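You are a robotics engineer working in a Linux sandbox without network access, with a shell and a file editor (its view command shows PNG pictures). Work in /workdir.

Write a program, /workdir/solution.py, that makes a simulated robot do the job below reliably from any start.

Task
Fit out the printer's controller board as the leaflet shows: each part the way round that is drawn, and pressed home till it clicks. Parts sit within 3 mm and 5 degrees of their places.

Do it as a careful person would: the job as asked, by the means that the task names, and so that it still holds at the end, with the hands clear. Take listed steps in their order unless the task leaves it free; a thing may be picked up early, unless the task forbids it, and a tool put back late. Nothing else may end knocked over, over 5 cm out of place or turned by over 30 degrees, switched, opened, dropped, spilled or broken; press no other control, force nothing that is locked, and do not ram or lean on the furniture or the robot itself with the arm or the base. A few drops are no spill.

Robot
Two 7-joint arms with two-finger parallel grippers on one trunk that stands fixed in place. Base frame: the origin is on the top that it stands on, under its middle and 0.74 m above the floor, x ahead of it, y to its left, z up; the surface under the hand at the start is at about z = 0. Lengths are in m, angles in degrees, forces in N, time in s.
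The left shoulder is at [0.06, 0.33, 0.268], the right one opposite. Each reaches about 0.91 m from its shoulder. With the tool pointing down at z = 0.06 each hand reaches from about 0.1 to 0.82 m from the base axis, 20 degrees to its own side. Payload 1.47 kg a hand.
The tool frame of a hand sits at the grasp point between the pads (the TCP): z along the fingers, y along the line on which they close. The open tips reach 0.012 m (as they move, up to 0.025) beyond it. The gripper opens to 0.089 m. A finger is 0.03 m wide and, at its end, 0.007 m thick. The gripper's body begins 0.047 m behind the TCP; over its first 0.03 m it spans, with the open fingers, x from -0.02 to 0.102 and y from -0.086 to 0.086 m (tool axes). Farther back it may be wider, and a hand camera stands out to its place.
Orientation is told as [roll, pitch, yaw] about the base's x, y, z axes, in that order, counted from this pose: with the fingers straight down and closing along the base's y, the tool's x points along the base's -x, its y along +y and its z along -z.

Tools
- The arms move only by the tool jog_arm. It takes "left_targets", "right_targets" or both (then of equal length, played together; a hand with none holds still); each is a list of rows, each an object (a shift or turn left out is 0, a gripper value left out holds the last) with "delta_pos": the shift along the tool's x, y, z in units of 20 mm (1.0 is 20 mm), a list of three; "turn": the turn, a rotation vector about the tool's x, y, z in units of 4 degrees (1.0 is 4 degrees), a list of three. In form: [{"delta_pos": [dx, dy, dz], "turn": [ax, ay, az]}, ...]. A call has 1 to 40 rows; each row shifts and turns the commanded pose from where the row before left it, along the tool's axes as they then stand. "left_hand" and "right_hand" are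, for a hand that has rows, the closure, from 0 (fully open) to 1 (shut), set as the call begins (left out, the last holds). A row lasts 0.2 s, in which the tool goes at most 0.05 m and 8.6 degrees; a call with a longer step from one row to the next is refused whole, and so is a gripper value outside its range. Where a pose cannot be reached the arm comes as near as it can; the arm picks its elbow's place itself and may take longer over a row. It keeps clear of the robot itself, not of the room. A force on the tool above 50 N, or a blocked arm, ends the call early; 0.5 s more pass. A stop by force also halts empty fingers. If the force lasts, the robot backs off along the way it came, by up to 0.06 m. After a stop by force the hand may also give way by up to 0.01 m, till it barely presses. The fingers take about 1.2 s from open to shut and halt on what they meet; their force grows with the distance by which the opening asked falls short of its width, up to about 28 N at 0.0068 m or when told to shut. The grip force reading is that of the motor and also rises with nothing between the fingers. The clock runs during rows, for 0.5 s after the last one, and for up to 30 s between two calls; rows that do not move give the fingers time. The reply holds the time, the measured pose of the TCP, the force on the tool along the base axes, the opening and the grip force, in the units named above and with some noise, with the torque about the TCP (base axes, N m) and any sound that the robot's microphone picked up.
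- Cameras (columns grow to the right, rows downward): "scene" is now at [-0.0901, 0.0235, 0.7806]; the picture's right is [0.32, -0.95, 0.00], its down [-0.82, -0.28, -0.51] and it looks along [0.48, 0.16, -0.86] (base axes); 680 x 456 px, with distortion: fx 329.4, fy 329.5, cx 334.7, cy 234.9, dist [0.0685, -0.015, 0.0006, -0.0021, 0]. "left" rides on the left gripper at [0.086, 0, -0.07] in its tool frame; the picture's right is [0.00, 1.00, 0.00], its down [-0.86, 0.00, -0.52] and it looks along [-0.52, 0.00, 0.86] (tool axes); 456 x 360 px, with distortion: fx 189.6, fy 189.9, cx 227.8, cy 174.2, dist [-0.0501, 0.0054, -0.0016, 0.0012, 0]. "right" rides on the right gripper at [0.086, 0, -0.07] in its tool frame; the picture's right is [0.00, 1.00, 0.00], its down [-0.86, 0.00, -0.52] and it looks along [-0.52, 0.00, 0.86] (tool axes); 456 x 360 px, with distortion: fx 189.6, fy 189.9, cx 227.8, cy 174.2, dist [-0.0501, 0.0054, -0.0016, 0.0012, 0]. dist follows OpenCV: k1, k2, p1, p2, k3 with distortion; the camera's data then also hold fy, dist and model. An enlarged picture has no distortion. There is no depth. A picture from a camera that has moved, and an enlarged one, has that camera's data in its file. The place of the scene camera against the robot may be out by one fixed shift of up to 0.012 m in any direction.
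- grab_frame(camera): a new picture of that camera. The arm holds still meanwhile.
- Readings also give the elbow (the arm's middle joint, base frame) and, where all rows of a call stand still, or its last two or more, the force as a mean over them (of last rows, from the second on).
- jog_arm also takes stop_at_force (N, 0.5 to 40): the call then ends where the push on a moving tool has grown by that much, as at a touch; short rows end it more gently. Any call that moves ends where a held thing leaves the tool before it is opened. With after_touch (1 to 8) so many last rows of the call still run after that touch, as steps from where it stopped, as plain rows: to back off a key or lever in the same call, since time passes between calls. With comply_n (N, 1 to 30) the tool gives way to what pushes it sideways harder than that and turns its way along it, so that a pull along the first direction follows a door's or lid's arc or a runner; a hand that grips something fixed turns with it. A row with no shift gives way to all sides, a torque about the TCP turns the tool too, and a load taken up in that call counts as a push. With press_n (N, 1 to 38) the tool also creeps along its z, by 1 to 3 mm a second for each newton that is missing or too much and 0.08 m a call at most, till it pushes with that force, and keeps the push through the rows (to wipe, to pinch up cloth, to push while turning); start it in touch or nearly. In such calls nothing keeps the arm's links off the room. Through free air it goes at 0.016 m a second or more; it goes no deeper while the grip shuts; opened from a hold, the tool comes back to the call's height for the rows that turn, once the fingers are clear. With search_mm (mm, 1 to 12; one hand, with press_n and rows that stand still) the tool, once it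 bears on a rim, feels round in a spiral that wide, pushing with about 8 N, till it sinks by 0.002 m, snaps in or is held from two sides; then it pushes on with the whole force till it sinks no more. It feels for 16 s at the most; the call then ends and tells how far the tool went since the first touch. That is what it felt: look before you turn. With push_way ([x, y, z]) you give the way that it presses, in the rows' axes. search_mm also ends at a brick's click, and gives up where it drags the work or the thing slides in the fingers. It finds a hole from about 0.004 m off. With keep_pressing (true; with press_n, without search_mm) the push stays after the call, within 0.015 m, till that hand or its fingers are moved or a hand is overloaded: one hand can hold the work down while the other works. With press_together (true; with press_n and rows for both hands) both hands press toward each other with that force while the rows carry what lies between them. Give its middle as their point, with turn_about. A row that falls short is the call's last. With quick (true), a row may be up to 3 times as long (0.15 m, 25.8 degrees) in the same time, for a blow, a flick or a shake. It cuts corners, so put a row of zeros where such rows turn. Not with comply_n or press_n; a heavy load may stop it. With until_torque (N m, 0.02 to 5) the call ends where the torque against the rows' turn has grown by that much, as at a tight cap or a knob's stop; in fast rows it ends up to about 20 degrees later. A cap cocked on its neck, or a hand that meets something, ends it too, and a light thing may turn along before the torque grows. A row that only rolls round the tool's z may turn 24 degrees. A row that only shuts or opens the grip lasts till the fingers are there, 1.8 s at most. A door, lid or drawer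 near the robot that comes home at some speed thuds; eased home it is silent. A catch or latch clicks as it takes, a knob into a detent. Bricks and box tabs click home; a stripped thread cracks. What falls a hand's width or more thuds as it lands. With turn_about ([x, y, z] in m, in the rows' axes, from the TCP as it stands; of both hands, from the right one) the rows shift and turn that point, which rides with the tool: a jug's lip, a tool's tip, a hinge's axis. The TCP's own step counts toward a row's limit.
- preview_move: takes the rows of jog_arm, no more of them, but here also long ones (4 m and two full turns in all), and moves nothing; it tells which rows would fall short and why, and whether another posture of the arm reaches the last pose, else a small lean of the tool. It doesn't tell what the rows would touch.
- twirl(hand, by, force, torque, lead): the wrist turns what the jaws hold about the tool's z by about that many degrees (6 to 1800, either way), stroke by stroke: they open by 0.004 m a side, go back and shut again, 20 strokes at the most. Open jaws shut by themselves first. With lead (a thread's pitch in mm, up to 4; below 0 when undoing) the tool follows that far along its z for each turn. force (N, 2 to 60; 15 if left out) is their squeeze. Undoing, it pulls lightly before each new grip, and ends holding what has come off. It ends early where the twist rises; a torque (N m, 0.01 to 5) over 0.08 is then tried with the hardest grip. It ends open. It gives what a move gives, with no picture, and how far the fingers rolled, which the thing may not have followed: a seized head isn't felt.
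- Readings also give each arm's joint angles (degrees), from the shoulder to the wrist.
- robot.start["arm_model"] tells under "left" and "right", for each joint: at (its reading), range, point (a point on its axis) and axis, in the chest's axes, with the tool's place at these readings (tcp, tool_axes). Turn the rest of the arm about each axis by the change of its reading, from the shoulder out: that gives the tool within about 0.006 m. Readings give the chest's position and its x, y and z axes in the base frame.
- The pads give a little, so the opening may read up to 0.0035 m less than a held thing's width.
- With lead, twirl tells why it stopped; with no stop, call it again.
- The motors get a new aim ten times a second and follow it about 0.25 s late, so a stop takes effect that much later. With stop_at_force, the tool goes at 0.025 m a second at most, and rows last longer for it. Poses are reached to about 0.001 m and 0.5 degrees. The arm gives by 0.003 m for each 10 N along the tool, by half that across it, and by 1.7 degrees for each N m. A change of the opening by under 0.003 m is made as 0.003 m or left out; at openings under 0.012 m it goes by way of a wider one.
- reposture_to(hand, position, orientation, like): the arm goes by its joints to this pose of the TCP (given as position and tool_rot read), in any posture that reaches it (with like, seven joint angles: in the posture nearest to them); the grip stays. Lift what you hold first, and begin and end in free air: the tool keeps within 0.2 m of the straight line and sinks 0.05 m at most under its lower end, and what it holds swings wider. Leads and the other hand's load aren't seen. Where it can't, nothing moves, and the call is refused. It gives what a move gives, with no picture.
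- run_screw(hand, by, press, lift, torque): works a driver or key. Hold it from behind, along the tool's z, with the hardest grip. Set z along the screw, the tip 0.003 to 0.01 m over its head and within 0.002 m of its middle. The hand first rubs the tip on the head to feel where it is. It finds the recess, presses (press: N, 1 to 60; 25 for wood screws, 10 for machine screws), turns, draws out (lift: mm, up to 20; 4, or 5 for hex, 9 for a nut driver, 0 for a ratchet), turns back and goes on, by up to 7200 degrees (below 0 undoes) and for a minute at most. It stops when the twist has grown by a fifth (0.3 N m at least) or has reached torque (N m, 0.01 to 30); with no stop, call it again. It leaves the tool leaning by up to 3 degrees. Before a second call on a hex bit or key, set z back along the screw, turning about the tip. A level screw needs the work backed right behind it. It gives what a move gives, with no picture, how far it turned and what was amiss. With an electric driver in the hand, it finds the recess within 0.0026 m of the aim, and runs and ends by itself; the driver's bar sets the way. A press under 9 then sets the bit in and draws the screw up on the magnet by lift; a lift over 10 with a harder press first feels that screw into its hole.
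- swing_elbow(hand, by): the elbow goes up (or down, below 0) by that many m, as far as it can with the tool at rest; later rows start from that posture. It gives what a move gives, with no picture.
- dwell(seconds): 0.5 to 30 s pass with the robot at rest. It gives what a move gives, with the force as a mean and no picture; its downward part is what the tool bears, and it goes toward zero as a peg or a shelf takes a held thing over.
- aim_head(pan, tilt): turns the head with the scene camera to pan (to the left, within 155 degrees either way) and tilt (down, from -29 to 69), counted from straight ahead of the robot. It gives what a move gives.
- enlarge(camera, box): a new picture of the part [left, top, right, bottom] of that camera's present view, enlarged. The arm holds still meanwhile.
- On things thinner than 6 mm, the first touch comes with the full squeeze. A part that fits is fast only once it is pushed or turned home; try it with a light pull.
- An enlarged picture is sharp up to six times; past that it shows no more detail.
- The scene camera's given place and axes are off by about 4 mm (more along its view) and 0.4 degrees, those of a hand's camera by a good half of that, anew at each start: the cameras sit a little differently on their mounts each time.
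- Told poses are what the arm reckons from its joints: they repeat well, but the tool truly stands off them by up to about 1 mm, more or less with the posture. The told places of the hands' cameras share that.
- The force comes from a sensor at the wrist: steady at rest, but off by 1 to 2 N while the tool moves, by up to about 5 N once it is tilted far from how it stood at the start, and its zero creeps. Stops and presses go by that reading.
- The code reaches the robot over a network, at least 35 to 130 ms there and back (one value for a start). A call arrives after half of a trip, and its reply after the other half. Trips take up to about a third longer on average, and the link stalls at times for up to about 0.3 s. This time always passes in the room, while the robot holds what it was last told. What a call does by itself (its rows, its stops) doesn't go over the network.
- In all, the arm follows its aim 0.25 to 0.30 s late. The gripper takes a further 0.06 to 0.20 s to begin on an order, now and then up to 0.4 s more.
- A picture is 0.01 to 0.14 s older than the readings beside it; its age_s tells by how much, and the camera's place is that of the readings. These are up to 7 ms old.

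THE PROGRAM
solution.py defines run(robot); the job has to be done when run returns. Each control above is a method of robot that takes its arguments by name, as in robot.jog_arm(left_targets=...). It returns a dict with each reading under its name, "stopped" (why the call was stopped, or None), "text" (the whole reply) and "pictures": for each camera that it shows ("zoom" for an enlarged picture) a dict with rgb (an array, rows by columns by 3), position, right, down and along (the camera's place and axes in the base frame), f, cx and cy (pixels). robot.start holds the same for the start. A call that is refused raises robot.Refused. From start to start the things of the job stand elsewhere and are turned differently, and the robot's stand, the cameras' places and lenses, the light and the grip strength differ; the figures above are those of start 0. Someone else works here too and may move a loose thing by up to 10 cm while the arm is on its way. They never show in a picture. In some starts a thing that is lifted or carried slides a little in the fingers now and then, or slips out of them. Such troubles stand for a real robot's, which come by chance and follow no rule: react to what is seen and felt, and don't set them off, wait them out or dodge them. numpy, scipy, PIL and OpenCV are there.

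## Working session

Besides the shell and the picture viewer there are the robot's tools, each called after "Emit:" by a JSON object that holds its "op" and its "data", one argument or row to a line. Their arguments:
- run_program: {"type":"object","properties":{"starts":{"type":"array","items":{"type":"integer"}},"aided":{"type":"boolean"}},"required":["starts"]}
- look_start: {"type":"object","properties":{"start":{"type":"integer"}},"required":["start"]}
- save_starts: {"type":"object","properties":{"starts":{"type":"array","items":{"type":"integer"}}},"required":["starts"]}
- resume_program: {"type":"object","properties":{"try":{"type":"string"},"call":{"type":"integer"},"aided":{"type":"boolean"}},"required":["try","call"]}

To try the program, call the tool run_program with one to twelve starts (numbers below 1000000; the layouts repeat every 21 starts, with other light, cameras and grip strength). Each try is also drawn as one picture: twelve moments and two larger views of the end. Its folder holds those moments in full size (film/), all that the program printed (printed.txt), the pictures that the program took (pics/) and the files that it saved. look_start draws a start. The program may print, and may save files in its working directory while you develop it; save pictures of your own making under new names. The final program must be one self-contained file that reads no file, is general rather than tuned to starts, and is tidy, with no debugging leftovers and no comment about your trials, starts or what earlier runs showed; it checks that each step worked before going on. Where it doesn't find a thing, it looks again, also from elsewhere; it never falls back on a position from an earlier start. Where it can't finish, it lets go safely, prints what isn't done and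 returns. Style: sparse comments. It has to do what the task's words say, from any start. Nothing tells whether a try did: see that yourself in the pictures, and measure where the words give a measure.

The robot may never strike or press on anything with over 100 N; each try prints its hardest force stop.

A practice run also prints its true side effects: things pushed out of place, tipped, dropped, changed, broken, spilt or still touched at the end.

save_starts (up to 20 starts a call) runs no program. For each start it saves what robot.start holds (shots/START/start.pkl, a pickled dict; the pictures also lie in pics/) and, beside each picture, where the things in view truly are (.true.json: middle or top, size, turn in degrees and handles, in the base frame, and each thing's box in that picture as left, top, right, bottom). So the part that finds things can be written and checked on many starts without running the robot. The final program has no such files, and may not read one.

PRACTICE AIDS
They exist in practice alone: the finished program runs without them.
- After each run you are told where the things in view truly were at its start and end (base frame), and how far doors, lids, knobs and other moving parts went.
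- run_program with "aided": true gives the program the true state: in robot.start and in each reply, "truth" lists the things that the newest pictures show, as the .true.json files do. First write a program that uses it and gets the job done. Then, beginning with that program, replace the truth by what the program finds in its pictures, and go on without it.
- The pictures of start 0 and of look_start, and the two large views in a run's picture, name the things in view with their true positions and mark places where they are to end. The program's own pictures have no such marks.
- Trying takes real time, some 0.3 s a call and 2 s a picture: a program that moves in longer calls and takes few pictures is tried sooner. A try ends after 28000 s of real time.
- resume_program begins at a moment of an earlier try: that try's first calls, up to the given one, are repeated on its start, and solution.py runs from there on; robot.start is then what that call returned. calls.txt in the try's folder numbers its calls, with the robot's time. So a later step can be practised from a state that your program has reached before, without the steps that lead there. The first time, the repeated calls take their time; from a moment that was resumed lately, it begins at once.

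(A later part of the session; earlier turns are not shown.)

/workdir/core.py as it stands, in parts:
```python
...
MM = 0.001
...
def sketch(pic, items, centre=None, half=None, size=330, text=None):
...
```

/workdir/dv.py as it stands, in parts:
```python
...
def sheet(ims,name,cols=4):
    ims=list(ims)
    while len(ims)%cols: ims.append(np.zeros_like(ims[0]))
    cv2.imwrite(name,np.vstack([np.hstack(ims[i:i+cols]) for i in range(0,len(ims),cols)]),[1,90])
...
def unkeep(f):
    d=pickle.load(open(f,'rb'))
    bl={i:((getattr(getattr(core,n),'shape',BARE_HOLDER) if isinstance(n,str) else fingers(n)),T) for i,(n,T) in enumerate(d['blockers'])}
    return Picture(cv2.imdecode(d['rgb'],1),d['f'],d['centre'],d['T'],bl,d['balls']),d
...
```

```bash
cd /workdir && cat src/g_rig.py; cat devhead.py
```

```text
# ---------------------------------------------------------------- the robot

class Trouble(Exception):
    """A step did not go as planned."""
    weight = 1


class Absence(Trouble):
    """A long search found nothing."""
    weight = 9


class Refusal(Trouble):
    """The robot refused a call."""


def camera_pose(data):
    return pose(Rotation.from_matrix(np.transpose([data['right'], data['down'], data['along']])).as_matrix(), data['position'])


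class Arm:
    """One arm with its hand and camera. It is the base of the thing that it holds.

    The tool follows its commanded pose (aim) in steps of about a millimetre, so moves are reckoned from the aim.
    """

    def __init__(self, rig, hand):
        self.rig, self.hand, self.holds_at = rig, hand, 0.0
        self.aim, self.rest, self.barred = self.T, PARK, []
        self.mount = inv(self.T) @ camera_pose(rig.read['pictures'][hand])

    def reading(self, name):
        return np.array(self.rig.read[f'{self.hand}_{name}'], float)

    @property
    def T(self):
        return pose(Rotation.from_euler('xyz', self.reading('tool_rot'), degrees=True).as_matrix() @ DOWN, self.reading('position'))

    @property
    def q(self):
        return self.reading('joint angles')

    @property
    def width(self):
        return float(self.reading('width'))

    @property
    def squeezes(self):
        return self.reading('grip_force') > 3

    @property
    def force(self):
        return self.reading('contact_force')

    @property
    def other(self):
        return next(arm for arm in self.rig.arms if arm is not self)

    @property
    def load(self):
        return next((thing for thing in self.rig.things if thing.base is self), None)

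    @property
    def hold(self):
        return Grip(self.load.own, self.holds_at, 0.0)

    def balls(self):
        """Balls that cover the hand and its load, in the tool's frame."""
        load = [place(self.load.own, load_balls(self.load.shape))] if self.load else []
        return np.vstack([hand_balls(self.width), *load])

    def space(self, *ignored, other=None):
        """The room of this arm, without the given things, and with the other arm parked or in the given posture."""
        mate, other = self.other.hand, self.other.rest if other is None else other
        hand = place(forward(mate, other), hand_balls(self.other.width)[::2])
        things = [thing for thing in self.rig.things if thing not in ignored and thing.base not in self.rig.arms]
        load = self.other.load
        if load and load.kind.large and load not in ignored:
            hand = place(forward(mate, other), self.other.balls())
        balls = np.vstack([column_balls(mate), arm_balls(mate, other), hand])
        # The robot keeps its arms well off each other's shoulder.
        balls[:len(COLUMN) + len(LINKS[1]), 3] += 0 if self.rig.troubles % 2 else 0.015
        return Space(self.hand, things, balls, self.rig.area, self.barred)

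    def command(self, tool, aim, **args):
        """Makes a move that is to end at this aim; returns why it stopped early, if it did."""
        reply = self.rig.call(tool, **args)
        stopped = reply['stopped']
        self.aim = self.T if stopped or any('out of reach' in key for key in reply) else aim
        if stopped and 'left the tool' in stopped:
            self.rig.call('dwell', seconds=0.8)
        for arm in self.rig.arms:
            if arm.load and (arm.width < 0.4 * arm.holds_at or not arm.squeezes):
                raise self.rig.lose(arm.load, 'slipped out of the fingers')
        return stopped

    def jog(self, path=(), still=1, width=None, **options):
        poses = [self.aim, *path]
        steps = [inv(a) @ b for a, b in zip(poses, path)]
        rows = [{'delta_pos': (T[:3, 3] / 0.02).tolist(),
                 'turn': (Rotation.from_matrix(T[:3, :3]).as_rotvec(degrees=True) / 4).tolist()} for T in steps]
        if width is not None:
            options[f'{self.hand}_hand'] = float(np.clip(1 - width / OPEN, 0, 1))
        return self.command('jog_arm', poses[-1], **{f'{self.hand}_targets': rows + [{}] * still}, **options)

    def move(self, T, step=0.025, **options):
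        n = int(np.clip(np.ceil(max(gap(self.aim, T) / step, angle(self.aim, T) / 6)), 1, 37))
        return self.jog(between(self.aim, T, np.arange(1, n + 1) / n), **options)

    def toward(self, T, **options):
        """A straight move through free air, as far as the arm gets."""
        stopped = self.move(T, **options)
        if stopped and 'left the tool' in stopped:
            stopped = self.move(T, **options)
        if stopped:
            self.barred.append(self.q)
            raise Trouble(stopped)

    def go(self, T, tolerance=1.3, **options):
        """A straight move through free air, corrected if the tool is not within tolerance (mm) of the pose."""
        for _ in range(3):
            self.toward(T, **options)
            if gap(self.T, T) < tolerance * MM and angle(self.T, T) < 0.3 + 0.5 * tolerance:
                return
            note('resync', diff(T, self.T), v=2)  #D
            self.aim = self.T
        if gap(self.T, T) > (tolerance + 2) * MM:
            self.barred.append(self.q)
            raise Trouble('a pose is out of reach')

    def feel(self, T, step, force):
        """A slow straight move that ends at a touch; returns whether it touched."""
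        way = unit((T - self.aim)[:3, 3])
        stopped = self.move(T, step, stop_at_force=force)
        if stopped and 'line' in stopped:
            self.aim = shifted(T, way * ((self.T - T)[:3, 3] @ way))
        return bool(stopped)

    def back_off(self, by):
        self.toward(backed(self.T, by), still=0)

    def grip(self, width):
        self.jog(width=width)

    def bear(self, force, zero):
        """Leans on what the tool touches so that it pushes back straight up with that force, allowing for the arm's give."""
        J, more = jacobian(self.hand, frames(self.hand, self.q)), force * Z - (self.force - zero)
        give = J @ J[:3].T @ more / 900 + np.r_[more * (0.13, 0.13, 0.26) * MM, 0, 0, 0]
        T = pose(Rotation.from_rotvec(-give[3:]).as_matrix() @ self.aim[:3, :3], self.aim[:3, 3] - give[:3])
        return self.move(T, step=0.003, still=2)

    def rock(self, about, by):
        """Tips the tool to and fro about the x and the y axis of a frame, without lifting it."""
        tips = [pose(rot(axis, side * by)) for axis in (0, 1) for side in (1, 1, 0, -1, -1, 0)]
        return self.jog([about @ tip @ inv(about) @ self.aim for tip in tips], still=2)

    def relax(self):
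        self.move(self.T, step=0.005)

    def reposture(self, q):
        """A straight move of the joints; returns whether the robot took it on."""
        T = forward(self.hand, q)
        turn = Rotation.from_matrix(T[:3, :3] @ DOWN).as_euler('xyz', degrees=True)
        try:
            stopped = self.command('reposture_to', T, hand=self.hand, position=T[:3, 3].tolist(),
                                   orientation=turn.tolist(), like=q.tolist())
        except Refusal:
            note('refused', self.hand[0], self.q, q)  #D
            return False
        note('rep', self.hand[0], q, 'off', np.abs(self.q - q).max(), T[:3, 3] * 1000, v=2)  #D
        if stopped:
            raise Trouble(stopped)
        return True

    def edge_on(self, q):
        """Gets part of the way along a move of the joints that the robot refuses as a whole."""
        step = q - self.q
        while np.abs(step).max() > 20:
            step = step / 2
            if self.reposture(self.q + step):
                return
        note('trace', step)  #D
        stopped = self.jog(forward(self.hand, self.q + np.linspace(0, step, 13)[1:]), stop_at_force=10)
        if stopped:
            raise Trouble(stopped)

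    def wend(self, q):
        """Goes to a posture by a clear way, and finds a new one where the robot refuses a leg or strays from it."""
        refused = []
        for _ in range(14):
            way = 0 < len(refused) < 3 and self.route(q, refused) or self.route(q)
            if not way:
                break
            for stop in [stop for a, b in zip([self.q, *way], way) for stop in legs(self.hand, a, b)]:
                if not self.reposture(stop):
                    refused.append((self.q, stop))
                    if len(refused) > 2:
                        self.edge_on(stop)
                    break
                if np.abs(self.q - stop).max() > 30:
                    break
            if np.abs(self.q - q).max() <= 30 and gap(self.T, forward(self.hand, q)) < 0.015 and angle(self.T, forward(self.hand, q)) < 4:
                return
        raise Trouble('there is no clear way for the arm')

    def route(self, q, shunned=()):
        balls, space = self.balls(), self.space(other=self.other.q)
        tips = [[x, 0, 0.012, self.width / 2 + 0.016] for x in (-0.006, 0.006)]
        find = functools.partial(space.route, self.q, q, np.vstack([balls[balls[:, 3] > 0.01], tips]), self.rig.rng, shunned)
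        return self.load and find(low=True) or find() or find(margin=0.014)

    def travel(self, q):
        """Goes to a posture; the other arm parks first if it is empty and in the way."""
        mate = self.other
        if not mate.load and not mate.parked():
            there = np.vstack([arm_balls(self.hand, q), place(forward(self.hand, q), self.balls())])
            if apart(there, np.vstack([arm_balls(mate.hand, mate.q), place(mate.T, mate.balls())])) < 0.2 or not self.route(q):
                mate.park()
        self.barred.append(q)
        self.wend(q)
        self.barred.pop()

    def parked(self):
        return np.abs(self.q - self.rest)[:6].max() < 15

    def park(self):
        """Goes to rest; the other arm does so first if its hand is beside this one's upper arm."""
        mate = self.other
        crowded = not self.parked() and apart(place(mate.T, mate.balls()), arm_balls(self.hand, self.q)[:7]) < 0.08
        for arm in (mate, self)[not crowded:]:
            if not arm.parked():
                arm.wend(np.r_[arm.rest[:6], np.clip(arm.q[6], -120, 120)])

    def look(self, point, reach):
        """An enlarged picture of all within reach of a point."""
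        lens = self.rig.lenses[self.hand]
        size = np.array(lens['rgb'].shape[1::-1])
        c = apply(inv(self.T @ self.mount), point)
        uv = c[:2] / max(c[2], 0.02)
        half = size * np.clip(reach / max(c[2], 0.02) * lens['f'] / size[1], 1 / 12, 0.49)
        centre = np.clip(uv * (1 + lens['dist'][0] * min(uv @ uv, 2)) * lens['f'] + (lens['cx'], lens['cy']), half, size - half)
        return self.rig.zoom(self.hand, np.r_[centre - half, centre + half])

    def calibrate(self):
        """Finds where the camera sits on the hand, from the edges of the fingers; if need be, against other backgrounds."""
        finds = []
        for turn in (0, 45, -90):
            if turn:
                self.toward(self.T @ pose(rot(2, turn)))
            views = []
            for width in (0.06, 0.02):
                self.jog(still=5, width=width)
                pic = self.look(apply(self.T, 0.01 * Z), width / 2 + 0.024).of(self)
                views.append((pic, fingers(round(self.width, 4))))
            pic, shape = views[1]
            mid, shifts = apply(self.T, shape.middle), disc_of_shifts(0.007, 0.0007) @ pic.T[:3, :3].T
            for farther in np.arange(-9, 10, 3) * MM:
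                T = slide(pic.window(mid, 0.05, 0.5 * MM), shape, shifted(self.T, farther * unit(mid - pic.eye)), shifts)[1]
                for slack in (1.5, 0.7):
                    T, found = fit(views, T, doubt((3, 3, 3), (0.25, 0.25, 0.25)), slack * MM, self.T)
                finds.append((found, inv(T) @ self.T @ self.mount))
            found, mount = max(finds, key=lambda find: find[0])
            note('mount', self.hand, diff(self.mount, mount), np.array([f[0] * 10 for f in finds]), found)  #D
            if found > 0.8:
                break
        # The fingers' rounded edges make them look nearer than they are.
        self.mount = shifted(mount, 1.5 * MM * unit(mount[:3, 3] - 0.02 * Z))


class Rig:
    """The robot, and what is known of the things around it."""

    def __init__(self, robot):
        self.robot, self.read, self.things = robot, dict(robot.start), []
        self.lenses, self.rng = dict(robot.start['pictures']), np.random.default_rng(0)
        self.arms = [Arm(self, hand) for hand in HANDS]
        self.extent = [*SHOULDER.values(), *(arm.T[:3, 3] for arm in self.arms)]
        self.bare, self.unseen = np.zeros((2, 0, 3))
        self.skews, self.phantoms, self.tried, self.last_seen = [], [], [], {}
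        self.clicks = self.troubles = 0

    def call(self, tool, **args):
        try:
            reply = getattr(self.robot, tool)(**args)
        except self.robot.Refused as refusal:
            raise Refusal(f'{tool} was refused: {refusal}')
        self.read.update(reply)
        trace(self, tool, args, reply)  #D
        self.clicks += any(sound in str(reply.get('heard')) for sound in ('snap', 'click'))
        return reply

    def lose(self, thing, how):
        """Forgets where a thing is, so that it is sought anew; returns the trouble to raise."""
        if thing.proven or thing.misses and thing.kind not in self.last_seen:
            self.last_seen[thing.kind] = thing.middle * (1, 1, 0)
        if not thing.proven:
            self.phantoms.append(thing)
        self.unseen = self.last_seen[thing.kind] + disc_of_shifts(0.12, 0.04) if thing.kind in self.last_seen else self.unseen[:0]
        self.things = [other for other in self.things if thing not in (other, other.base)]
        return Trouble(f'the {thing.kind.name} {how}')

    def count_troubles(self, count):
        """The more has gone wrong with the part in hand, the more the choices are varied."""
        self.troubles = count
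        if not count:
            self.tried.clear()
        for arm in self.arms:
            arm.rest = PARK_ASIDE if count % 4 > 1 else PARK
            if count % 4 == 0:
                arm.barred.clear()

    def jitter(self):
        return 0.5 * self.troubles * self.rng.random()

    def all(self, kind):
        return [thing for thing in self.things if thing.kind is kind]

    @property
    def board(self):
        return self.all(BOARD)[0]

    def on_board(self):
        return [thing for thing in self.things if thing.base and thing.base in self.all(BOARD)]

    @property
    def skew(self):
        """By how much the head's camera misplaces things on the table."""
        return np.mean(self.skews, 0) if self.skews else np.zeros(3)

    @property
    def area(self):
        """Points that span the work area."""
        return self.extent + [thing.middle for thing in self.things if thing.kind is not LEAFLET]

    def zoom(self, camera, box):
        data = self.call('enlarge', camera=camera, box=[int(v) for v in box])['pictures']['zoom']
        T = shifted(camera_pose(data), self.skew)
        blockers = {thing: (thing.shape, thing.T) for thing in self.things if thing.kind is not CARD}
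        balls = [np.array(FOOT + MAST[:3]) * MM * (1, 1, 1, 0.7)]
        for arm in self.arms:
            blockers[arm] = fingers(round(arm.width, 4)), arm.T
            hand, links = hand_balls(arm.width), arm_balls(arm.hand, arm.q)
            if arm.hand == camera:
                T, hand, links = arm.T @ arm.mount, hand[len(BODY):], links[:12]
            balls += [column_balls(arm.hand), place(arm.T, hand[hand[:, 3] > 0.01]), links]
        return Picture(np.ascontiguousarray(data['rgb']), data['f'], (data['cx'], data['cy']), T, blockers, np.vstack(balls))

    def overview(self, camera):
        """The view of a camera, enlarged three times; of a hand's camera, only what lies beyond the gripper."""
        size = np.array(self.lenses[camera]['rgb'].shape[1::-1])
        tiles = grid(range(3), range(3 if camera == 'scene' else 2)) * size * 0.325
        return stitch([self.zoom(camera, np.r_[corner, corner + size * 0.35]) for corner in tiles])


# ---- dev only
import pickle, time, os
_D = dict(t=0, n=0, calls=0, t0=time.time(), truth=[], k=0, v=1)
def _f(a):
    if isinstance(a, (float, np.floating)): return f'{a:.2f}'
    if isinstance(a, np.ndarray) and a.dtype.kind == 'f': return '[' + ' '.join(f'{x:.1f}' for x in a.ravel()) + ']'
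    return str(a)
def note(*a, v=1):
    with open(os.environ.get('LOG', 'log.txt'), 'a') as f: print(('' if v == 1 else '    . ') + f"{_D['t']:.0f}s c{_D['calls']}", *map(_f, a), file=f)
def diff(A, B):
    E = inv(A) @ B
    return np.r_[E[:3, 3] * 1000, Rotation.from_matrix(E[:3, :3]).as_rotvec(degrees=True)]
def trace(rig, tool, args, reply):
    _D['calls'] += 1; _D['t'] = reply.get('t', _D['t']); _D['rig'] = rig
    if reply.get('truth') and reply.get('pictures'): _D['truth'] = reply['truth']
    odd = [k for k in reply if k not in _D.setdefault('keys', set(rig.robot.start) | {'stopped', 'text', 'left_mean force', 'right_mean force', 'stops so far'}) and 'stopped' not in k and 'since' not in k and 'allow' not in k and 'times' not in k]
    if reply.get('stopped') or odd: note('!', tool, str(reply.get('stopped'))[:110], {k: reply[k] for k in odd}, v=2)
def sketch(pic, items, centre=None, half=None, size=330, text=None):
    if centre is None: centre = apply(items[0][1], items[0][0].middle)
    if half is None: half = items[0][0].radius * 1.25
    c = pic.project(centre); k = size / (2 * half / pic.pixel(centre))
    M = np.array([[k, 0, size / 2 - k * c[0]], [0, k, size / 2 - k * c[1]]])
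    im = cv2.warpAffine(np.ascontiguousarray(pic.rgb[..., ::-1]), M, (size, size), flags=cv2.INTER_CUBIC)
    for sh, T in items:
        pts, uv, n, l = pic.outline(sh, T); ok = pic.shows(pts)
        for p in uv[ok] * k + M[:, 2]: cv2.circle(im, tuple(np.round(p * 16).astype(int)), 9, (255, 0, 255), -1, cv2.LINE_AA, 4)
    if text: cv2.putText(im, text, (3, 14), 0, 0.45, (0, 255, 255), 1, cv2.LINE_AA)
    return im
def show(tag, views, centre=None, half=None):
    for pic, shape, T in views:
        _D['n'] += 1
        cv2.imwrite(f"v{_D['n']:03d}_{tag.replace(' ', '_')}.jpg", sketch(pic, [(shape, T)], centre, half, text=f"{_D['n']} c{_D['calls']} {tag}"), [1, 88])
def bare(pic):
    names = {id(v.shape): k for k, v in globals().items() if isinstance(v, Kind)}; names[id(BARE_HOLDER)] = 'BARE_HOLDER'
    return dict(rgb=cv2.imencode('.png', pic.rgb)[1], f=pic.f, centre=pic.centre, T=pic.T, balls=pic.balls,
                blockers=[(names.get(id(s)) or round(float(s.bounds[3, 0, 1] - 0.00084 * 0) * 2, 4), T) for s, T in pic.blockers.values()])
def keep(tag, pic, **more):
    pickle.dump(dict(bare(pic), **more), open(f"k{_D['calls']:04d}_{tag.replace(' ', '_')}.pkl", 'wb'))
_run = run
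def run(robot):
    import traceback
    try: _run(robot)
    except Exception: note('CRASH', traceback.format_exc())
    note('END real', int(time.time() - _D['t0']))
```

```bash
cd /workdir && cat dv.py && ls runs/034_start21 | head -80 | tr '\n' ' ' && for d in runs/034_* runs/032_* runs/033_*; do echo $d $(ls $d/k*_search.pkl 2>/dev/null | wc -l) $(ls $d/k*_examine*.pkl 2>/dev/null | wc -l); done; grep -l "suspects\|gauge" t*.py
```

```text
from core import *
import pickle,time
core_quiet=1
def mk(p):
    R=Rotation.from_matrix(np.array([p['right'],p['down'],p['along']]).T).as_matrix()
    return Picture(np.ascontiguousarray(p['rgb']),p['f'],(p['cx'],p['cy']),pose(R,p['position']),{},np.zeros((0,4)))
def draw(pic,items,centre=None,half=0.022,size=330,text=None):
    if centre is None: centre=apply(items[0][1],items[0][0].middle)
    c=pic.project(centre); k=size/(2*half/pic.pixel(centre))
    M=np.array([[k,0,size/2-k*c[0]],[0,k,size/2-k*c[1]]])
    im=cv2.warpAffine(np.ascontiguousarray(pic.rgb[...,::-1]),M,(size,size),flags=cv2.INTER_CUBIC)
    for sh,T in items:
        pts,uv,n,l=pic.outline(sh,T); ok=pic.shows(pts)
        for p in uv[ok]*k+M[:,2]: cv2.circle(im,tuple(np.round(p*16).astype(int)),12,(255,0,255),-1,cv2.LINE_AA,4)
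    if text: cv2.putText(im,text,(3,14),0,0.45,(0,255,255),1,cv2.LINE_AA)
    return im
def sheet(ims,name,cols=4):
    ims=list(ims)
    while len(ims)%cols: ims.append(np.zeros_like(ims[0]))
    cv2.imwrite(name,np.vstack([np.hstack(ims[i:i+cols]) for i in range(0,len(ims),cols)]),[1,90])
def survey(s):
    o=pickle.load(open(f'runs/012_start{s}/o.pkl','rb'))
    seen={}
    for r in o:
        for t in r['truth']: seen[(t['name'],tuple(t['centre']))]=t
    pic=stitch([mk(r['pictures']['zoom']) for r in o[1:10]])
    pic.balls=np.vstack([np.array(FOOT+MAST[:4])*MM]+[b for h in HANDS for b in (column_balls(h),arm_balls(h,np.array([-105,0,0,105,0,75,0.])))])
    return pic,list(seen.values())
KINDS={k.name:k for k in STEPS+[BOARD,HOLDER,LEAFLET]}
NM={'motor driver':'driver','blue fuse':'fuse','yellow relay':'relay','radio module':'radio','memory card':'card','controller board':'board'}
import glob,json,core
def unkeep(f):
    d=pickle.load(open(f,'rb'))
    bl={i:((getattr(getattr(core,n),'shape',BARE_HOLDER) if isinstance(n,str) else fingers(n)),T) for i,(n,T) in enumerate(d['blockers'])}
    return Picture(cv2.imdecode(d['rgb'],1),d['f'],d['centre'],d['T'],bl,d['balls']),d
def truth(s):
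    th={}
    for f in glob.glob(f'shots/{s%21}/pics/*.true.json'):
        for t in json.load(open(f))['things']: th[(t['name'],tuple(t['centre']))]=dict(t,name=NM.get(t['name'],t['name']))
    return list(th.values())
def overview(s):
    f=sorted(glob.glob(f'runs/*_start{s}/k*_overview.pkl'))
    return unkeep(f[-1])[0] if f else survey(s)[0]
class FakeRig(Rig):
    def __init__(self): self.things=[]; self.phantoms=[]; self.last_seen={}

class FakeRobot:
    def __init__(self,s): self.start=pickle.load(open(f'shots/{s%21}/start.pkl','rb'))
def world(s):
    rig=Rig(FakeRobot(s)); rig.things=[Thing(KINDS[n],T) for n,T in pickle.load(open(f'tmp/world{s}.pkl','rb'))]
    tr=truth(s); off=[x for x in tr if x['name']=='board'][0]['centre']-rig.all(BOARD)[0].middle
    pic=overview(s); pic.blockers={t:(t.shape,t.T) for t in rig.things}; rig.bare=bare_places(rig,pic)
    for t in rig.things:
        t.T=shifted(t.T,off*(1,1,0)); r=min(t.kind.rests+[CARD_SLOT]*(t.kind is CARD),key=lambda r:norm(r[2,:3]-t.T[2,:3])); t.T[2,3]=r[2,3]
    for x in tr:
        K=KINDS.get(x['name'])
        if K and missing(rig,K) and not any(norm((t.middle-x['centre'])[:2])<0.025 for t in rig.things): rig.things.append(Thing(K,flat(*x['centre'][:2],x['yaw'])@K.usual[0]))
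    for a in rig.arms: setq(a,PARK)
    return rig
def setq(a,q):
    T=forward(a.hand,q); a.rig.read.update({a.hand+'_joint angles':q,a.hand+'_position':T[:3,3],a.hand+'_tool_rot':Rotation.from_matrix(T[:3,:3]@DOWN).as_euler('xyz',degrees=True),a.hand+'_width':0.03})
import os
if 'SHOW' not in os.environ: core.show=core.keep=lambda *a,**k:None
os.environ.setdefault('LOG','tmp/dv.log')
calls.txt film film.png k0021_overview.pkl k0026_card.pkl k0030_pick_card.pkl k0034_held_card.pkl k0046_search.pkl k0049_examine_card.pkl k0053_examine_card.pkl k0057_examine_card.pkl k0060_examine_card.pkl k0063_examine_card.pkl k0066_examine_card.pkl log.txt pics printed.txt solution.py v001_card.jpg v002_fit_card.jpg v003_fit_card.jpg v004_examine_0.06.jpg v005_examine_0.06.jpg v006_examine_0.13.jpg v007_examine_0.13.jpg v008_examine_0.14.jpg v009_examine_0.14.jpg runs/034_start21 1 6
runs/034_start26 3 6
runs/034_start31 7 16
runs/034_start32 6 26
runs/034_start35 10 34
runs/034_start36 29 130
runs/034_start37 20 95
runs/034_start38 3 16
runs/034_start39 8 22
runs/034_start40 42 38
runs/032_start0 3 6
runs/032_start1 10 26
runs/032_start11 10 58
runs/032_start12 1 2
runs/032_start13 2 4
runs/032_start2 6 14
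runs/032_start3 1 2
runs/032_start4 2 4
runs/032_start6 0 0
runs/032_start7 8 38
runs/032_start8 4 6
runs/032_start9 15 10
runs/033_start2 0 0
t40.py
t41.py
t42.py
t43.py
t44.py
t45.py
t52.py
t74.py
```

```bash
cd /workdir && cat t74.py; cat x17.py; grep -h "examine\|suspects\|search" runs/034_start21/log.txt runs/034_start38/log.txt runs/034_start36/log.txt | cut -c1-260 | head -60
```

```text
from dv import *
import sys
ims=[]
fs=sorted(glob.glob('runs/032_start11/k03[89]*examine*'))[:2]
ps=[unkeep(f) for f in fs]; pics=[p for p,_ in ps]; d=ps[0][1]
mark,T=gauge(pics,CARD,apply(d['T0'],CARD.shape.middle)*(1,1,0)+d['level']*Z)
print(mark)
for pic in pics:
    shape=CARD.bulk
    view = pic.window(apply(T, shape.middle), shape.radius + 3 * shape.step, 0.3 * shape.step)
    pts, layer, weight = samples(view, shape, T)
    clear, edge, marks = weight * view.shows(pts), layer >= len(COLOURS), read(view, pts, layer)[0]
    print('seen',clear.sum()/weight.sum(),'edges',marks[edge]@clear[edge]/clear[edge].sum(),{COLOURS[l]:round(float(marks[layer==l].mean()),2) for l in set(layer[~edge])})
    ims.append(core.sketch(pic,[(shape,T)],None,0.04,450))
sheet(ims,'tmp/o.jpg',2)


_advance, _dropped = advance, collections.Counter()
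def advance(rig, plan):
    arm = next((a for a in rig.arms if a.load), None)
    key = plan.kind, tuple(plan.seat[:3, 3])
    if not arm or _dropped[key] >= 1 + (plan.kind is CARD) or arm.load.astray or plan.kind not in (CARD, FUSE):
        return _advance(rig, plan)
    _dropped[key] += 1
    rig.count_troubles(0)
    rng, thing = rig.rng, arm.load
    for _ in range(200):
        p = apply(rig.board.T, np.r_[plan.seat[:2, 3] * 0.9 + rng.normal(0, 0.015, 2), rng.uniform(0.11, 0.15)])
        lean = rng.normal(0, 12, 3) * (1, 1, 0)
        R = Rotation.from_rotvec(lean, degrees=True).as_matrix() @ rot(2, rng.uniform(0, 360)) @ DOWN
        way = rot(2, rng.uniform(0, 360))[:, 0] * rng.uniform(0, 0.01)
        path = [pose(R, p - way), pose(R, p + way)]
        space = arm.space()
        qs = space.stance(path, arm.q, 0.03) if space.room(place(np.array(path), arm.balls())).min() > 0.015 else None
        if qs is not None: break
    else:
        return
    arm.travel(qs[0])
    trouble = rig.lose(thing, 'was dropped for the test')
    arm.move(path[1], step=0.015, width=min(arm.width + 0.03, OPEN))
    arm.jog(still=8)
    raise trouble


def run(robot):
    import traceback
    rig = Rig(robot)
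    rng = rig.rng = np.random.default_rng(int(abs(robot.start['left_position'][0]) * 1e5) + 1)
    try:
        get_ready(rig)
        for kind, seat in ((CARD, 0), (FUSE, 0), (FUSE, 1)):
            try: fill(rig, kind, kind.seats[seat])
            except Trouble as e:
                note('GIVEUP', e); finish(rig)
        finish(rig)
    except Exception:
        note('CRASH', traceback.format_exc())
    note('END real', int(time.time() - _D['t0']))
75s c38 search card [303.0 323.9 0.0] 36
79s c46 suspects card (0.28, [265, 306, 66]) (0.19, [247, 329, 51]) (0.17, [253, 407, 66]) (0.13, [291, 347, 51])
115s c53 examine card 0.06 [259.9 303.5 46.5] up [0.0 0.9 -0.5] level None buried 0.22 gap -4.52 []
126s c60 examine card 0.13 [261.3 303.0 52.1] up [-0.5 0.9 -0.0] level None buried 0.19 gap -4.07 []
137s c66 examine card 0.14 [242.4 410.2 41.4] up [-0.0 -0.3 0.9] level None buried 0.24 gap -4.80 []
86s c41 search card [226.7 118.3 0.0] 36
89s c49 suspects card (0.26, [256, 213, 50]) (0.23, [191, 142, 69]) (0.22, [233, 194, 52]) (0.21, [481, 114, 20])
126s c55 examine card 0.11 [239.1 198.6 49.7] up [0.0 1.0 0.1] level None buried 0.28 gap -4.04 []
142s c64 examine card 0.12 [198.5 164.0 54.7] up [-0.2 0.9 -0.4] level None buried 0.02 gap -2.41 []
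153s c70 examine card 0.19 [219.3 179.8 51.8] up [-0.3 0.9 0.1] level None buried 0.09 gap -2.69 []
181s c90 search card [226.7 118.3 0.0] 36
188s c99 suspects card (0.23, [334, -37, 15]) (0.2, [197, 164, 51]) (0.16, [238, 196, 67]) (0.22, [207, 173, 52])
233s c109 examine card 0.00 [339.1 -45.6 19.8] up [-0.7 0.0 -0.7] level None buried 0.00 gap 0.38 []
257s c121 examine card 0.13 [194.8 160.1 52.4] up [0.1 0.9 0.5] level None buried 0.20 gap -4.36 []
268s c127 examine card 0.08 [218.0 183.9 47.8] up [-0.1 0.9 0.5] level None buried 0.17 gap -3.36 []
268s c127 search card [226.7 198.3 0.0] 13
277s c135 suspects card (0.18, [277, 100, 81]) (0.14, [270, 40, 66]) (0.11, [72, 448, 0]) (0.1, [83, 495, 13])
315s c141 examine card 0.09 [265.5 90.6 116.3] up [-0.2 -0.0 -1.0] level None buried 0.00 gap 47.00 []
336s c151 examine card 0.07 [256.0 73.8 40.6] up [-1.0 -0.0 -0.1] level None buried 0.00 gap 4.57 []
336s c151 examine card 0.00 [72.4 448.6 1.1] up [0.0 1.0 0.0] level 0.00 buried 0.00 gap 0.00 []
87s c42 search card [444.0 322.4 0.0] 36
90s c50 suspects card (0.26, [458, 316, 43]) (0.24, [469, 304, 68]) (0.24, [435, 268, 68]) (0.23, [368, 243, 52])
128s c57 examine card 0.40 [460.0 319.6 49.2] up [-0.3 -0.9 -0.3] level None buried 0.01 gap -1.18 [('memory card', [0.46, 0.319, 0.051], 106)]
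189s c89 search card [462.7 302.2 0.0] 36
197s c99 suspects card (0.25, [459, 307, 51]) (0.25, [344, 514, 16]) (0.23, [342, 85, 13]) (0.22, [410, 229, 52])
234s c106 examine card 0.30 [451.2 307.9 41.1] up [-0.0 -1.0 -0.0] level None buried 0.00 gap -0.79 [('memory card', [0.451, 0.307, 0.043], 90)]
276s c116 search card [477.9 314.1 0.0] 36
279s c124 suspects card (0.2, [483, 553, 16]) (0.19, [407, 225, 52]) (0.19, [428, 243, 50]) (0.15, [343, 196, 81])
316s c131 examine card 0.00 [498.9 550.6 22.0] up [0.5 0.1 0.8] level None buried 0.00 gap 2.70 []
330s c139 examine card 0.04 [412.4 235.5 46.6] up [-0.0 -1.0 -0.2] level None buried 0.53 gap -4.53 []
340s c145 examine card 0.04 [426.6 239.3 42.9] up [0.0 0.1 1.0] level None buried 0.16 gap -4.08 []
340s c145 search card [397.9 314.1 0.0] 5
349s c153 suspects card (0.29, [396, 215, 52]) (0.23, [466, 321, 43]) (0.17, [545, 203, 14]) (0.12, [363, 231, 51])
386s c160 examine card 0.05 [395.7 213.3 53.1] up [-0.2 1.0 -0.2] level None buried 0.04 gap -2.20 []
398s c168 examine card 0.66 [466.4 322.7 42.5] up [0.0 -1.0 0.0] level 0.04 buried 0.00 gap -0.91 [('memory card', [0.466, 0.322, 0.043], 90)]
456s c183 search card [477.9 314.1 0.0] 36
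460s c191 suspects card (0.19, [466, 295, 67]) (0.19, [350, 427, 16]) (0.17, [324, 431, 15]) (0.13, [542, 214, 16])
498s c198 examine card 0.24 [482.8 326.4 41.2] up [-0.0 -1.0 0.0] level None buried 0.00 gap -0.80 [('memory card', [0.482, 0.325, 0.043], 90)]
546s c209 search card [486.2 327.1 0.0] 36
550s c217 suspects card (0.23, [406, 249, 67]) (0.21, [356, 243, 52]) (0.21, [423, 266, 67]) (0.38, [484, 329, 43])
594s c227 examine card 0.05 [413.3 235.4 49.0] up [0.1 1.0 -0.0] level None buried 0.29 gap -2.99 []
608s c235 examine card 0.05 [358.9 231.7 47.2] up [-0.1 -1.0 0.2] level None buried 0.50 gap -4.54 []
625s c244 examine card 0.13 [434.9 256.7 50.0] up [0.1 0.9 0.4] level None buried 0.20 gap -4.50 []
625s c244 search card [406.2 327.1 0.0] 9
634s c252 suspects card (0.21, [460, 306, 68]) (0.37, [485, 329, 42]) (0.1, [729, 414, 19]) (0.09, [607, 223, 11])
673s c259 examine card 0.02 [472.7 287.6 97.7] up [0.1 -0.8 -0.6] level None buried 0.00 gap 16.61 []
696s c273 examine card 0.47 [485.8 327.8 42.5] up [0.0 -1.0 0.0] level 0.04 buried 0.00 gap -1.07 [('memory card', [0.485, 0.327, 0.043], 90)]
877s c329 search card [486.2 327.1 0.0] 36
880s c337 suspects card (0.24, [401, 180, 15]) (0.2, [332, 182, 10]) (0.14, [745, 308, 32]) (0.25, [394, 215, 51])
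917s c344 examine card 0.01 [405.8 168.3 45.6] up [0.0 -0.2 -1.0] level None buried 0.00 gap 11.19 []
929s c352 examine card 0.13 [341.5 182.0 41.7] up [0.3 -0.1 1.0] level None buried 0.00 gap 0.30 []
940s c359 examine card 0.09 [765.2 308.5 55.0] up [0.0 0.0 1.0] level None buried 0.00 gap 20.67 []
940s c359 search card [406.2 327.1 0.0] 6
948s c367 suspects card (0.11, [722, 390, 36]) (0.1, [540, 590, 12]) (0.1, [527, 506, 9]) (0.09, [149, 328, 12])
985s c374 examine card 0.07 [741.2 404.4 30.8] up [0.5 0.3 0.8] level None buried 0.05 gap -4.94 []
997s c382 examine card 0.00 [542.9 620.0 20.0] up [0.6 0.0 0.8] level None buried 0.00 gap 0.71 []
1011s c390 examine card 0.00 [541.4 475.3 45.5] up [-0.6 -0.1 0.8] level None buried 0.00 gap 26.26 []
1011s c390 search card [446.2 247.1 0.0] 3
1028s c401 suspects card (0.27, [453, 276, 53]) (0.26, [447, 322, 57]) (0.26, [463, 286, 52]) (0.29, [435, 257, 67])
1072s c410 examine card 0.04 [441.6 264.1 49.4] up [0.0 -1.0 0.0] level None buried 0.33 gap -2.32 []
```

```bash
cd /workdir && grep -n "find card\|raking\|TROUBLE\|CRASH\|GIVEUP" runs/034_start38/log.txt runs/034_start26/log.txt runs/034_start21/log.txt | cut -c1-200 | head -40; grep -n "find card" runs/034_start3[67]/log.txt | cut -c1-160 | head -30
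```

```text
runs/034_start38/log.txt:59:84s c40 TROUBLE the card was dropped for the test
runs/034_start38/log.txt:95:176s c86 TROUBLE the fingers did not close on the card
runs/034_start38/log.txt:97:179s c89 TROUBLE the card has to be looked at anew
runs/034_start38/log.txt:137:    . 336s c151 find card 0.84 [56.4 431.6 0.9] 1 False
runs/034_start38/log.txt:142:347s c154 CRASH Traceback (most recent call last):
runs/034_start38/log.txt:154:    raked = raking(rig, thing)
runs/034_start38/log.txt:155:  File "solution.py", line 1836, in raking
runs/034_start26/log.txt:64:83s c44 TROUBLE the card was dropped for the test
runs/034_start26/log.txt:74:128s c61 raking 0.69 width 0 top True tilt 0.00 [-16.0 -1.0 0.0]
runs/034_start26/log.txt:116:228s c105 TROUBLE the card was dropped for the test
runs/034_start26/log.txt:197:379s c192 TROUBLE the fuse was dropped for the test
runs/034_start26/log.txt:265:506s c262 TROUBLE there is no way to take up a fuse
runs/034_start26/log.txt:266:508s c263 TROUBLE there is no way to take up a fuse
runs/034_start26/log.txt:267:511s c264 CRASH Traceback (most recent call last):
runs/034_start26/log.txt:279:    raked = raking(rig, thing)
runs/034_start26/log.txt:280:  File "solution.py", line 1836, in raking
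runs/034_start21/log.txt:56:74s c37 TROUBLE the card was dropped for the test
runs/034_start21/log.txt:72:    . 137s c66 find card 1.02 [54.9 434.5 1.1] 1 False
runs/034_start21/log.txt:73:    . 137s c66 find card 0.99 [208.5 582.9 1.1] 0 False
runs/034_start21/log.txt:74:    . 137s c66 find card 0.93 [92.2 466.2 1.1] 0 False
runs/034_start21/log.txt:75:    . 137s c66 find card 0.93 [166.2 540.9 1.0] 0 False
runs/034_start21/log.txt:76:    . 137s c66 find card 0.93 [227.2 607.3 1.1] 0 False
runs/034_start21/log.txt:77:    . 137s c66 find card 0.85 [135.3 515.8 1.1] 0 False
runs/034_start21/log.txt:78:    . 137s c66 find card 0.69 [36.9 453.8 1.0] 0 False
runs/034_start21/log.txt:79:137s c66 TROUBLE there is no way to take up a card
runs/034_start21/log.txt:80:146s c67 raking -0.20 width 0 top True tilt 16.00 [7.7 -2.2 0.0]
runs/034_start21/log.txt:86:166s c71 TROUBLE there is no clear way for the arm
runs/034_start21/log.txt:87:166s c71 raking -0.90 width 0 top True tilt 16.00 [5.7 5.6 0.0]
runs/034_start21/log.txt:89:166s c71 TROUBLE there is no clear way for the arm
runs/034_start21/log.txt:90:166s c71 raking -1.52 width 0 top True tilt 16.00 [-5.6 5.7 0.0]
runs/034_start21/log.txt:94:200s c73 TROUBLE there is no clear way for the arm
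runs/034_start21/log.txt:95:200s c73 raking -0.40 width 88.70 top True tilt 21.14 [-5.6 5.7 0.0]
runs/034_start21/log.txt:97:200s c73 TROUBLE there is no clear way for the arm
runs/034_start21/log.txt:98:200s c73 raking -2.00 width 0 top True tilt 16.00 [0.1 8.0 0.0]
runs/034_start21/log.txt:102:233s c75 TROUBLE there is no clear way for the arm
runs/034_start21/log.txt:103:233s c75 raking -0.86 width 0 top True tilt 40.00 [4.1 6.9 0.0]
runs/034_start21/log.txt:108:252s c79 CRASH Traceback (most recent call last):
runs/034_start21/log.txt:120:    raked = raking(rig, thing)
runs/034_start21/log.txt:121:  File "solution.py", line 1836, in raking
runs/034_start36/log.txt:135:    . 340s c145 find card 0.34 [400.4 180.8 1.1] 1 True
runs/034_start36/log.txt:364:    . 1170s c456 find card 0.43 [799.8 328.1 1.0] 1 False
runs/034_start36/log.txt:365:    . 1170s c456 find card 0.43 [773.9 402.5 1.2] 1 False
runs/034_start36/log.txt:402:    . 1305s c521 find card 0.51 [772.1 423.1 1.0] 1 False
runs/034_start36/log.txt:403:    . 1305s c521 find card 0.32 [409.9 208.7 1.1] 1 True
runs/034_start36/log.txt:420:    . 1378s c550 find card 0.31 [374.8 173.5 1.0] 1 True
runs/034_start36/log.txt:441:    . 1460s c583 find card 0.30 [233.7 66.1 1.1] 1 True
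runs/034_start36/log.txt:519:    . 1751s c704 find card 0.40 [346.3 174.4 1.1] 1 False
runs/034_start36/log.txt:520:    . 1751s c704 find card 0.34 [326.6 194.1 1.1] 1 False
runs/034_start36/log.txt:598:    . 2012s c813 find card 0.42 [346.5 168.3 1.1] 1 False
runs/034_start36/log.txt:599:    . 2012s c813 find card 0.31 [309.0 215.0 1.1] 1 False
runs/034_start36/log.txt:863:    . 2783s c1147 find card 0.49 [104.7 481.2 1.1] 1 False
runs/034_start36/log.txt:864:    . 2783s c1147 find card 0.41 [146.6 521.8 1.1] 1 False
runs/034_start37/log.txt:308:    . 997s c417 find card 0.86 [177.5 669.2 1.1] 1 False
runs/034_start37/log.txt:309:    . 997s c417 find card 0.69 [99.5 583.7 1.1] 1 False
runs/034_start37/log.txt:310:    . 997s c417 find card 0.51 [100.6 546.2 1.0] 1 False
runs/034_start37/log.txt:313:    . 1008s c429 find card 0.85 [244.6 210.2 1.1] 1 False
runs/034_start37/log.txt:314:    . 1008s c429 find card 0.78 [82.3 20.4 1.1] 1 False
runs/034_start37/log.txt:315:    . 1008s c429 find card 0.73 [300.7 171.3 1.1] 0 False
runs/034_start37/log.txt:316:    . 1008s c429 find card 0.58 [86.3 -12.8 1.1] 0 False
runs/034_start37/log.txt:317:    . 1008s c429 find card 0.38 [-5.8 310.1 1.1] 0 False
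runs/034_start37/log.txt:318:    . 1008s c429 find card 0.30 [286.6 12.6 1.1] 0 True
runs/034_start37/log.txt:401:    . 1328s c572 find card 0.79 [80.7 18.1 1.1] 1 False
runs/034_start37/log.txt:402:    . 1328s c572 find card 0.78 [248.7 213.1 1.1] 1 False
runs/034_start37/log.txt:403:    . 1328s c572 find card 0.69 [301.4 177.8 1.1] 1 True
runs/034_start37/log.txt:404:    . 1328s c572 find card 0.54 [84.7 -14.5 1.1] 1 False
runs/034_start37/log.txt:405:    . 1328s c572 find card 0.31 [-2.5 309.4 1.1] 1 False
runs/034_start37/log.txt:420:    . 1387s c593 find card 0.92 [127.2 637.6 1.0] 1 False
runs/034_start37/log.txt:438:    . 1459s c624 find card 0.93 [727.9 743.7 1.1] 1 False
runs/034_start37/log.txt:439:    . 1459s c624 find card 0.90 [708.5 762.3 1.1] 0 False
```

```bash
cd /workdir && cat > t83.py <<'E'
from dv import *
import sys
ims=[]
for a in sys.argv[1:]:
    f,x,y=a.split(',')
    pic,d=unkeep(glob.glob('runs/'+f)[0])
    ims.append(core.sketch(pic,[],np.array([float(x),float(y),0])*MM,0.06,330,text=a[4:]))
sheet(ims,'tmp/o.jpg',4)
E
ls runs/034_start38/k*search* runs/034_start26/k*search* runs/034_start21/k*search*
```

```text
runs/034_start21/k0046_search.pkl
runs/034_start26/k0054_search.pkl
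runs/034_start26/k0114_search.pkl
runs/034_start26/k0203_search.pkl
runs/034_start38/k0049_search.pkl
runs/034_start38/k0099_search.pkl
runs/034_start38/k0135_search.pkl
```

```bash
cd /workdir && ls runs/034_start37/k*search* | tr '\n' ' '; python t83.py 034_start21/k0046_search.pkl,55,434 034_start21/k0046_search.pkl,208,583 034_start38/k0135_search.pkl,56,432 034_start21/k0046_search.pkl,289,347 034_start38/k0049_search.pkl,274,151 034_start26/k0203_search.pkl,300,100; sed -n 197,266p runs/034_start26/log.txt | grep -v "rep \|    \. " | cut -c1-220
```

```text
runs/034_start37/k0049_search.pkl runs/034_start37/k0077_search.pkl runs/034_start37/k0105_search.pkl runs/034_start37/k0143_search.pkl runs/034_start37/k0201_search.pkl runs/034_start37/k0231_search.pkl runs/034_start37/k0260_search.pkl runs/034_start37/k0292_search.pkl runs/034_start37/k0313_search.pkl runs/034_start37/k0343_search.pkl runs/034_start37/k0365_search.pkl runs/034_start37/k0402_search.pkl runs/034_start37/k0446_search.pkl runs/034_start37/k0478_search.pkl runs/034_start37/k0509_search.pkl runs/034_start37/k0538_search.pkl runs/034_start37/k0581_search.pkl runs/034_start37/k0602_search.pkl runs/034_start37/k0657_search.pkl runs/034_start37/k0750_search.pkl 379s c192 TROUBLE the fuse was dropped for the test
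380s c193 search fuse [226.9 252.9 0.0] 36
389s c203 suspects fuse (0.29, [132, 363, 2]) (0.05, [485, 285, 10]) (0.03, [295, 343, 76]) (0.02, [376, 120, 9])
389s c203 examine fuse 0.00 [132.4 363.3 2.2] up [1.0 0.0 0.1] level 0.00 buried 0.00 gap 0.06 [('blue fuse', [0.129, 0.364, 0.002], 86)]
427s c212 examine fuse 0.06 [482.1 287.5 2.2] up [1.0 0.0 0.1] level 0.00 buried 0.19 gap -4.13 [('motor driver', [0.478, 0.294, 0.008], 93)]
427s c212 way fuse [531.8 242.7 2.2] left open 30.50 18.50 tilt 0.00
442s c220 shut left fuse 18.30 for 18.50 F [28.4] [0.5 0.3 0.8] [0.1 0.5 -0.1 0.1 -0.0 -0.1]
460s c232 shut right fuse 5.10 for 5.30 F [26.3] [-0.1 -0.3 -0.3] [0.4 0.3 0.1 0.2 -0.0 0.1]
479s c243 rim fuse right -0.05
486s c248 lowered fuse -1.80 of 6.40 [-0.0 -0.3 0.0 -0.1 -0.2 0.1] [0.0 0.0 11.9] 0
492s c252 in fuse -3.64 [0.1 0.4 2.8 0.1 -0.1 -0.3]
499s c257 proud fuse 2.47 True [-0.9 -0.2 -2.5 0.0 -0.1 0.0]
503s c259 pressed fuse -1.73 1
506s c262 FITTED fuse [('blue fuse', [0.235, 0.249, 0.053], -117.0, 1)] [236.5 247.7 53.6] -116.60
506s c262 == fuse 1 real 2524
506s c262 TROUBLE there is no way to take up a fuse
508s c263 TROUBLE there is no way to take up a fuse
```

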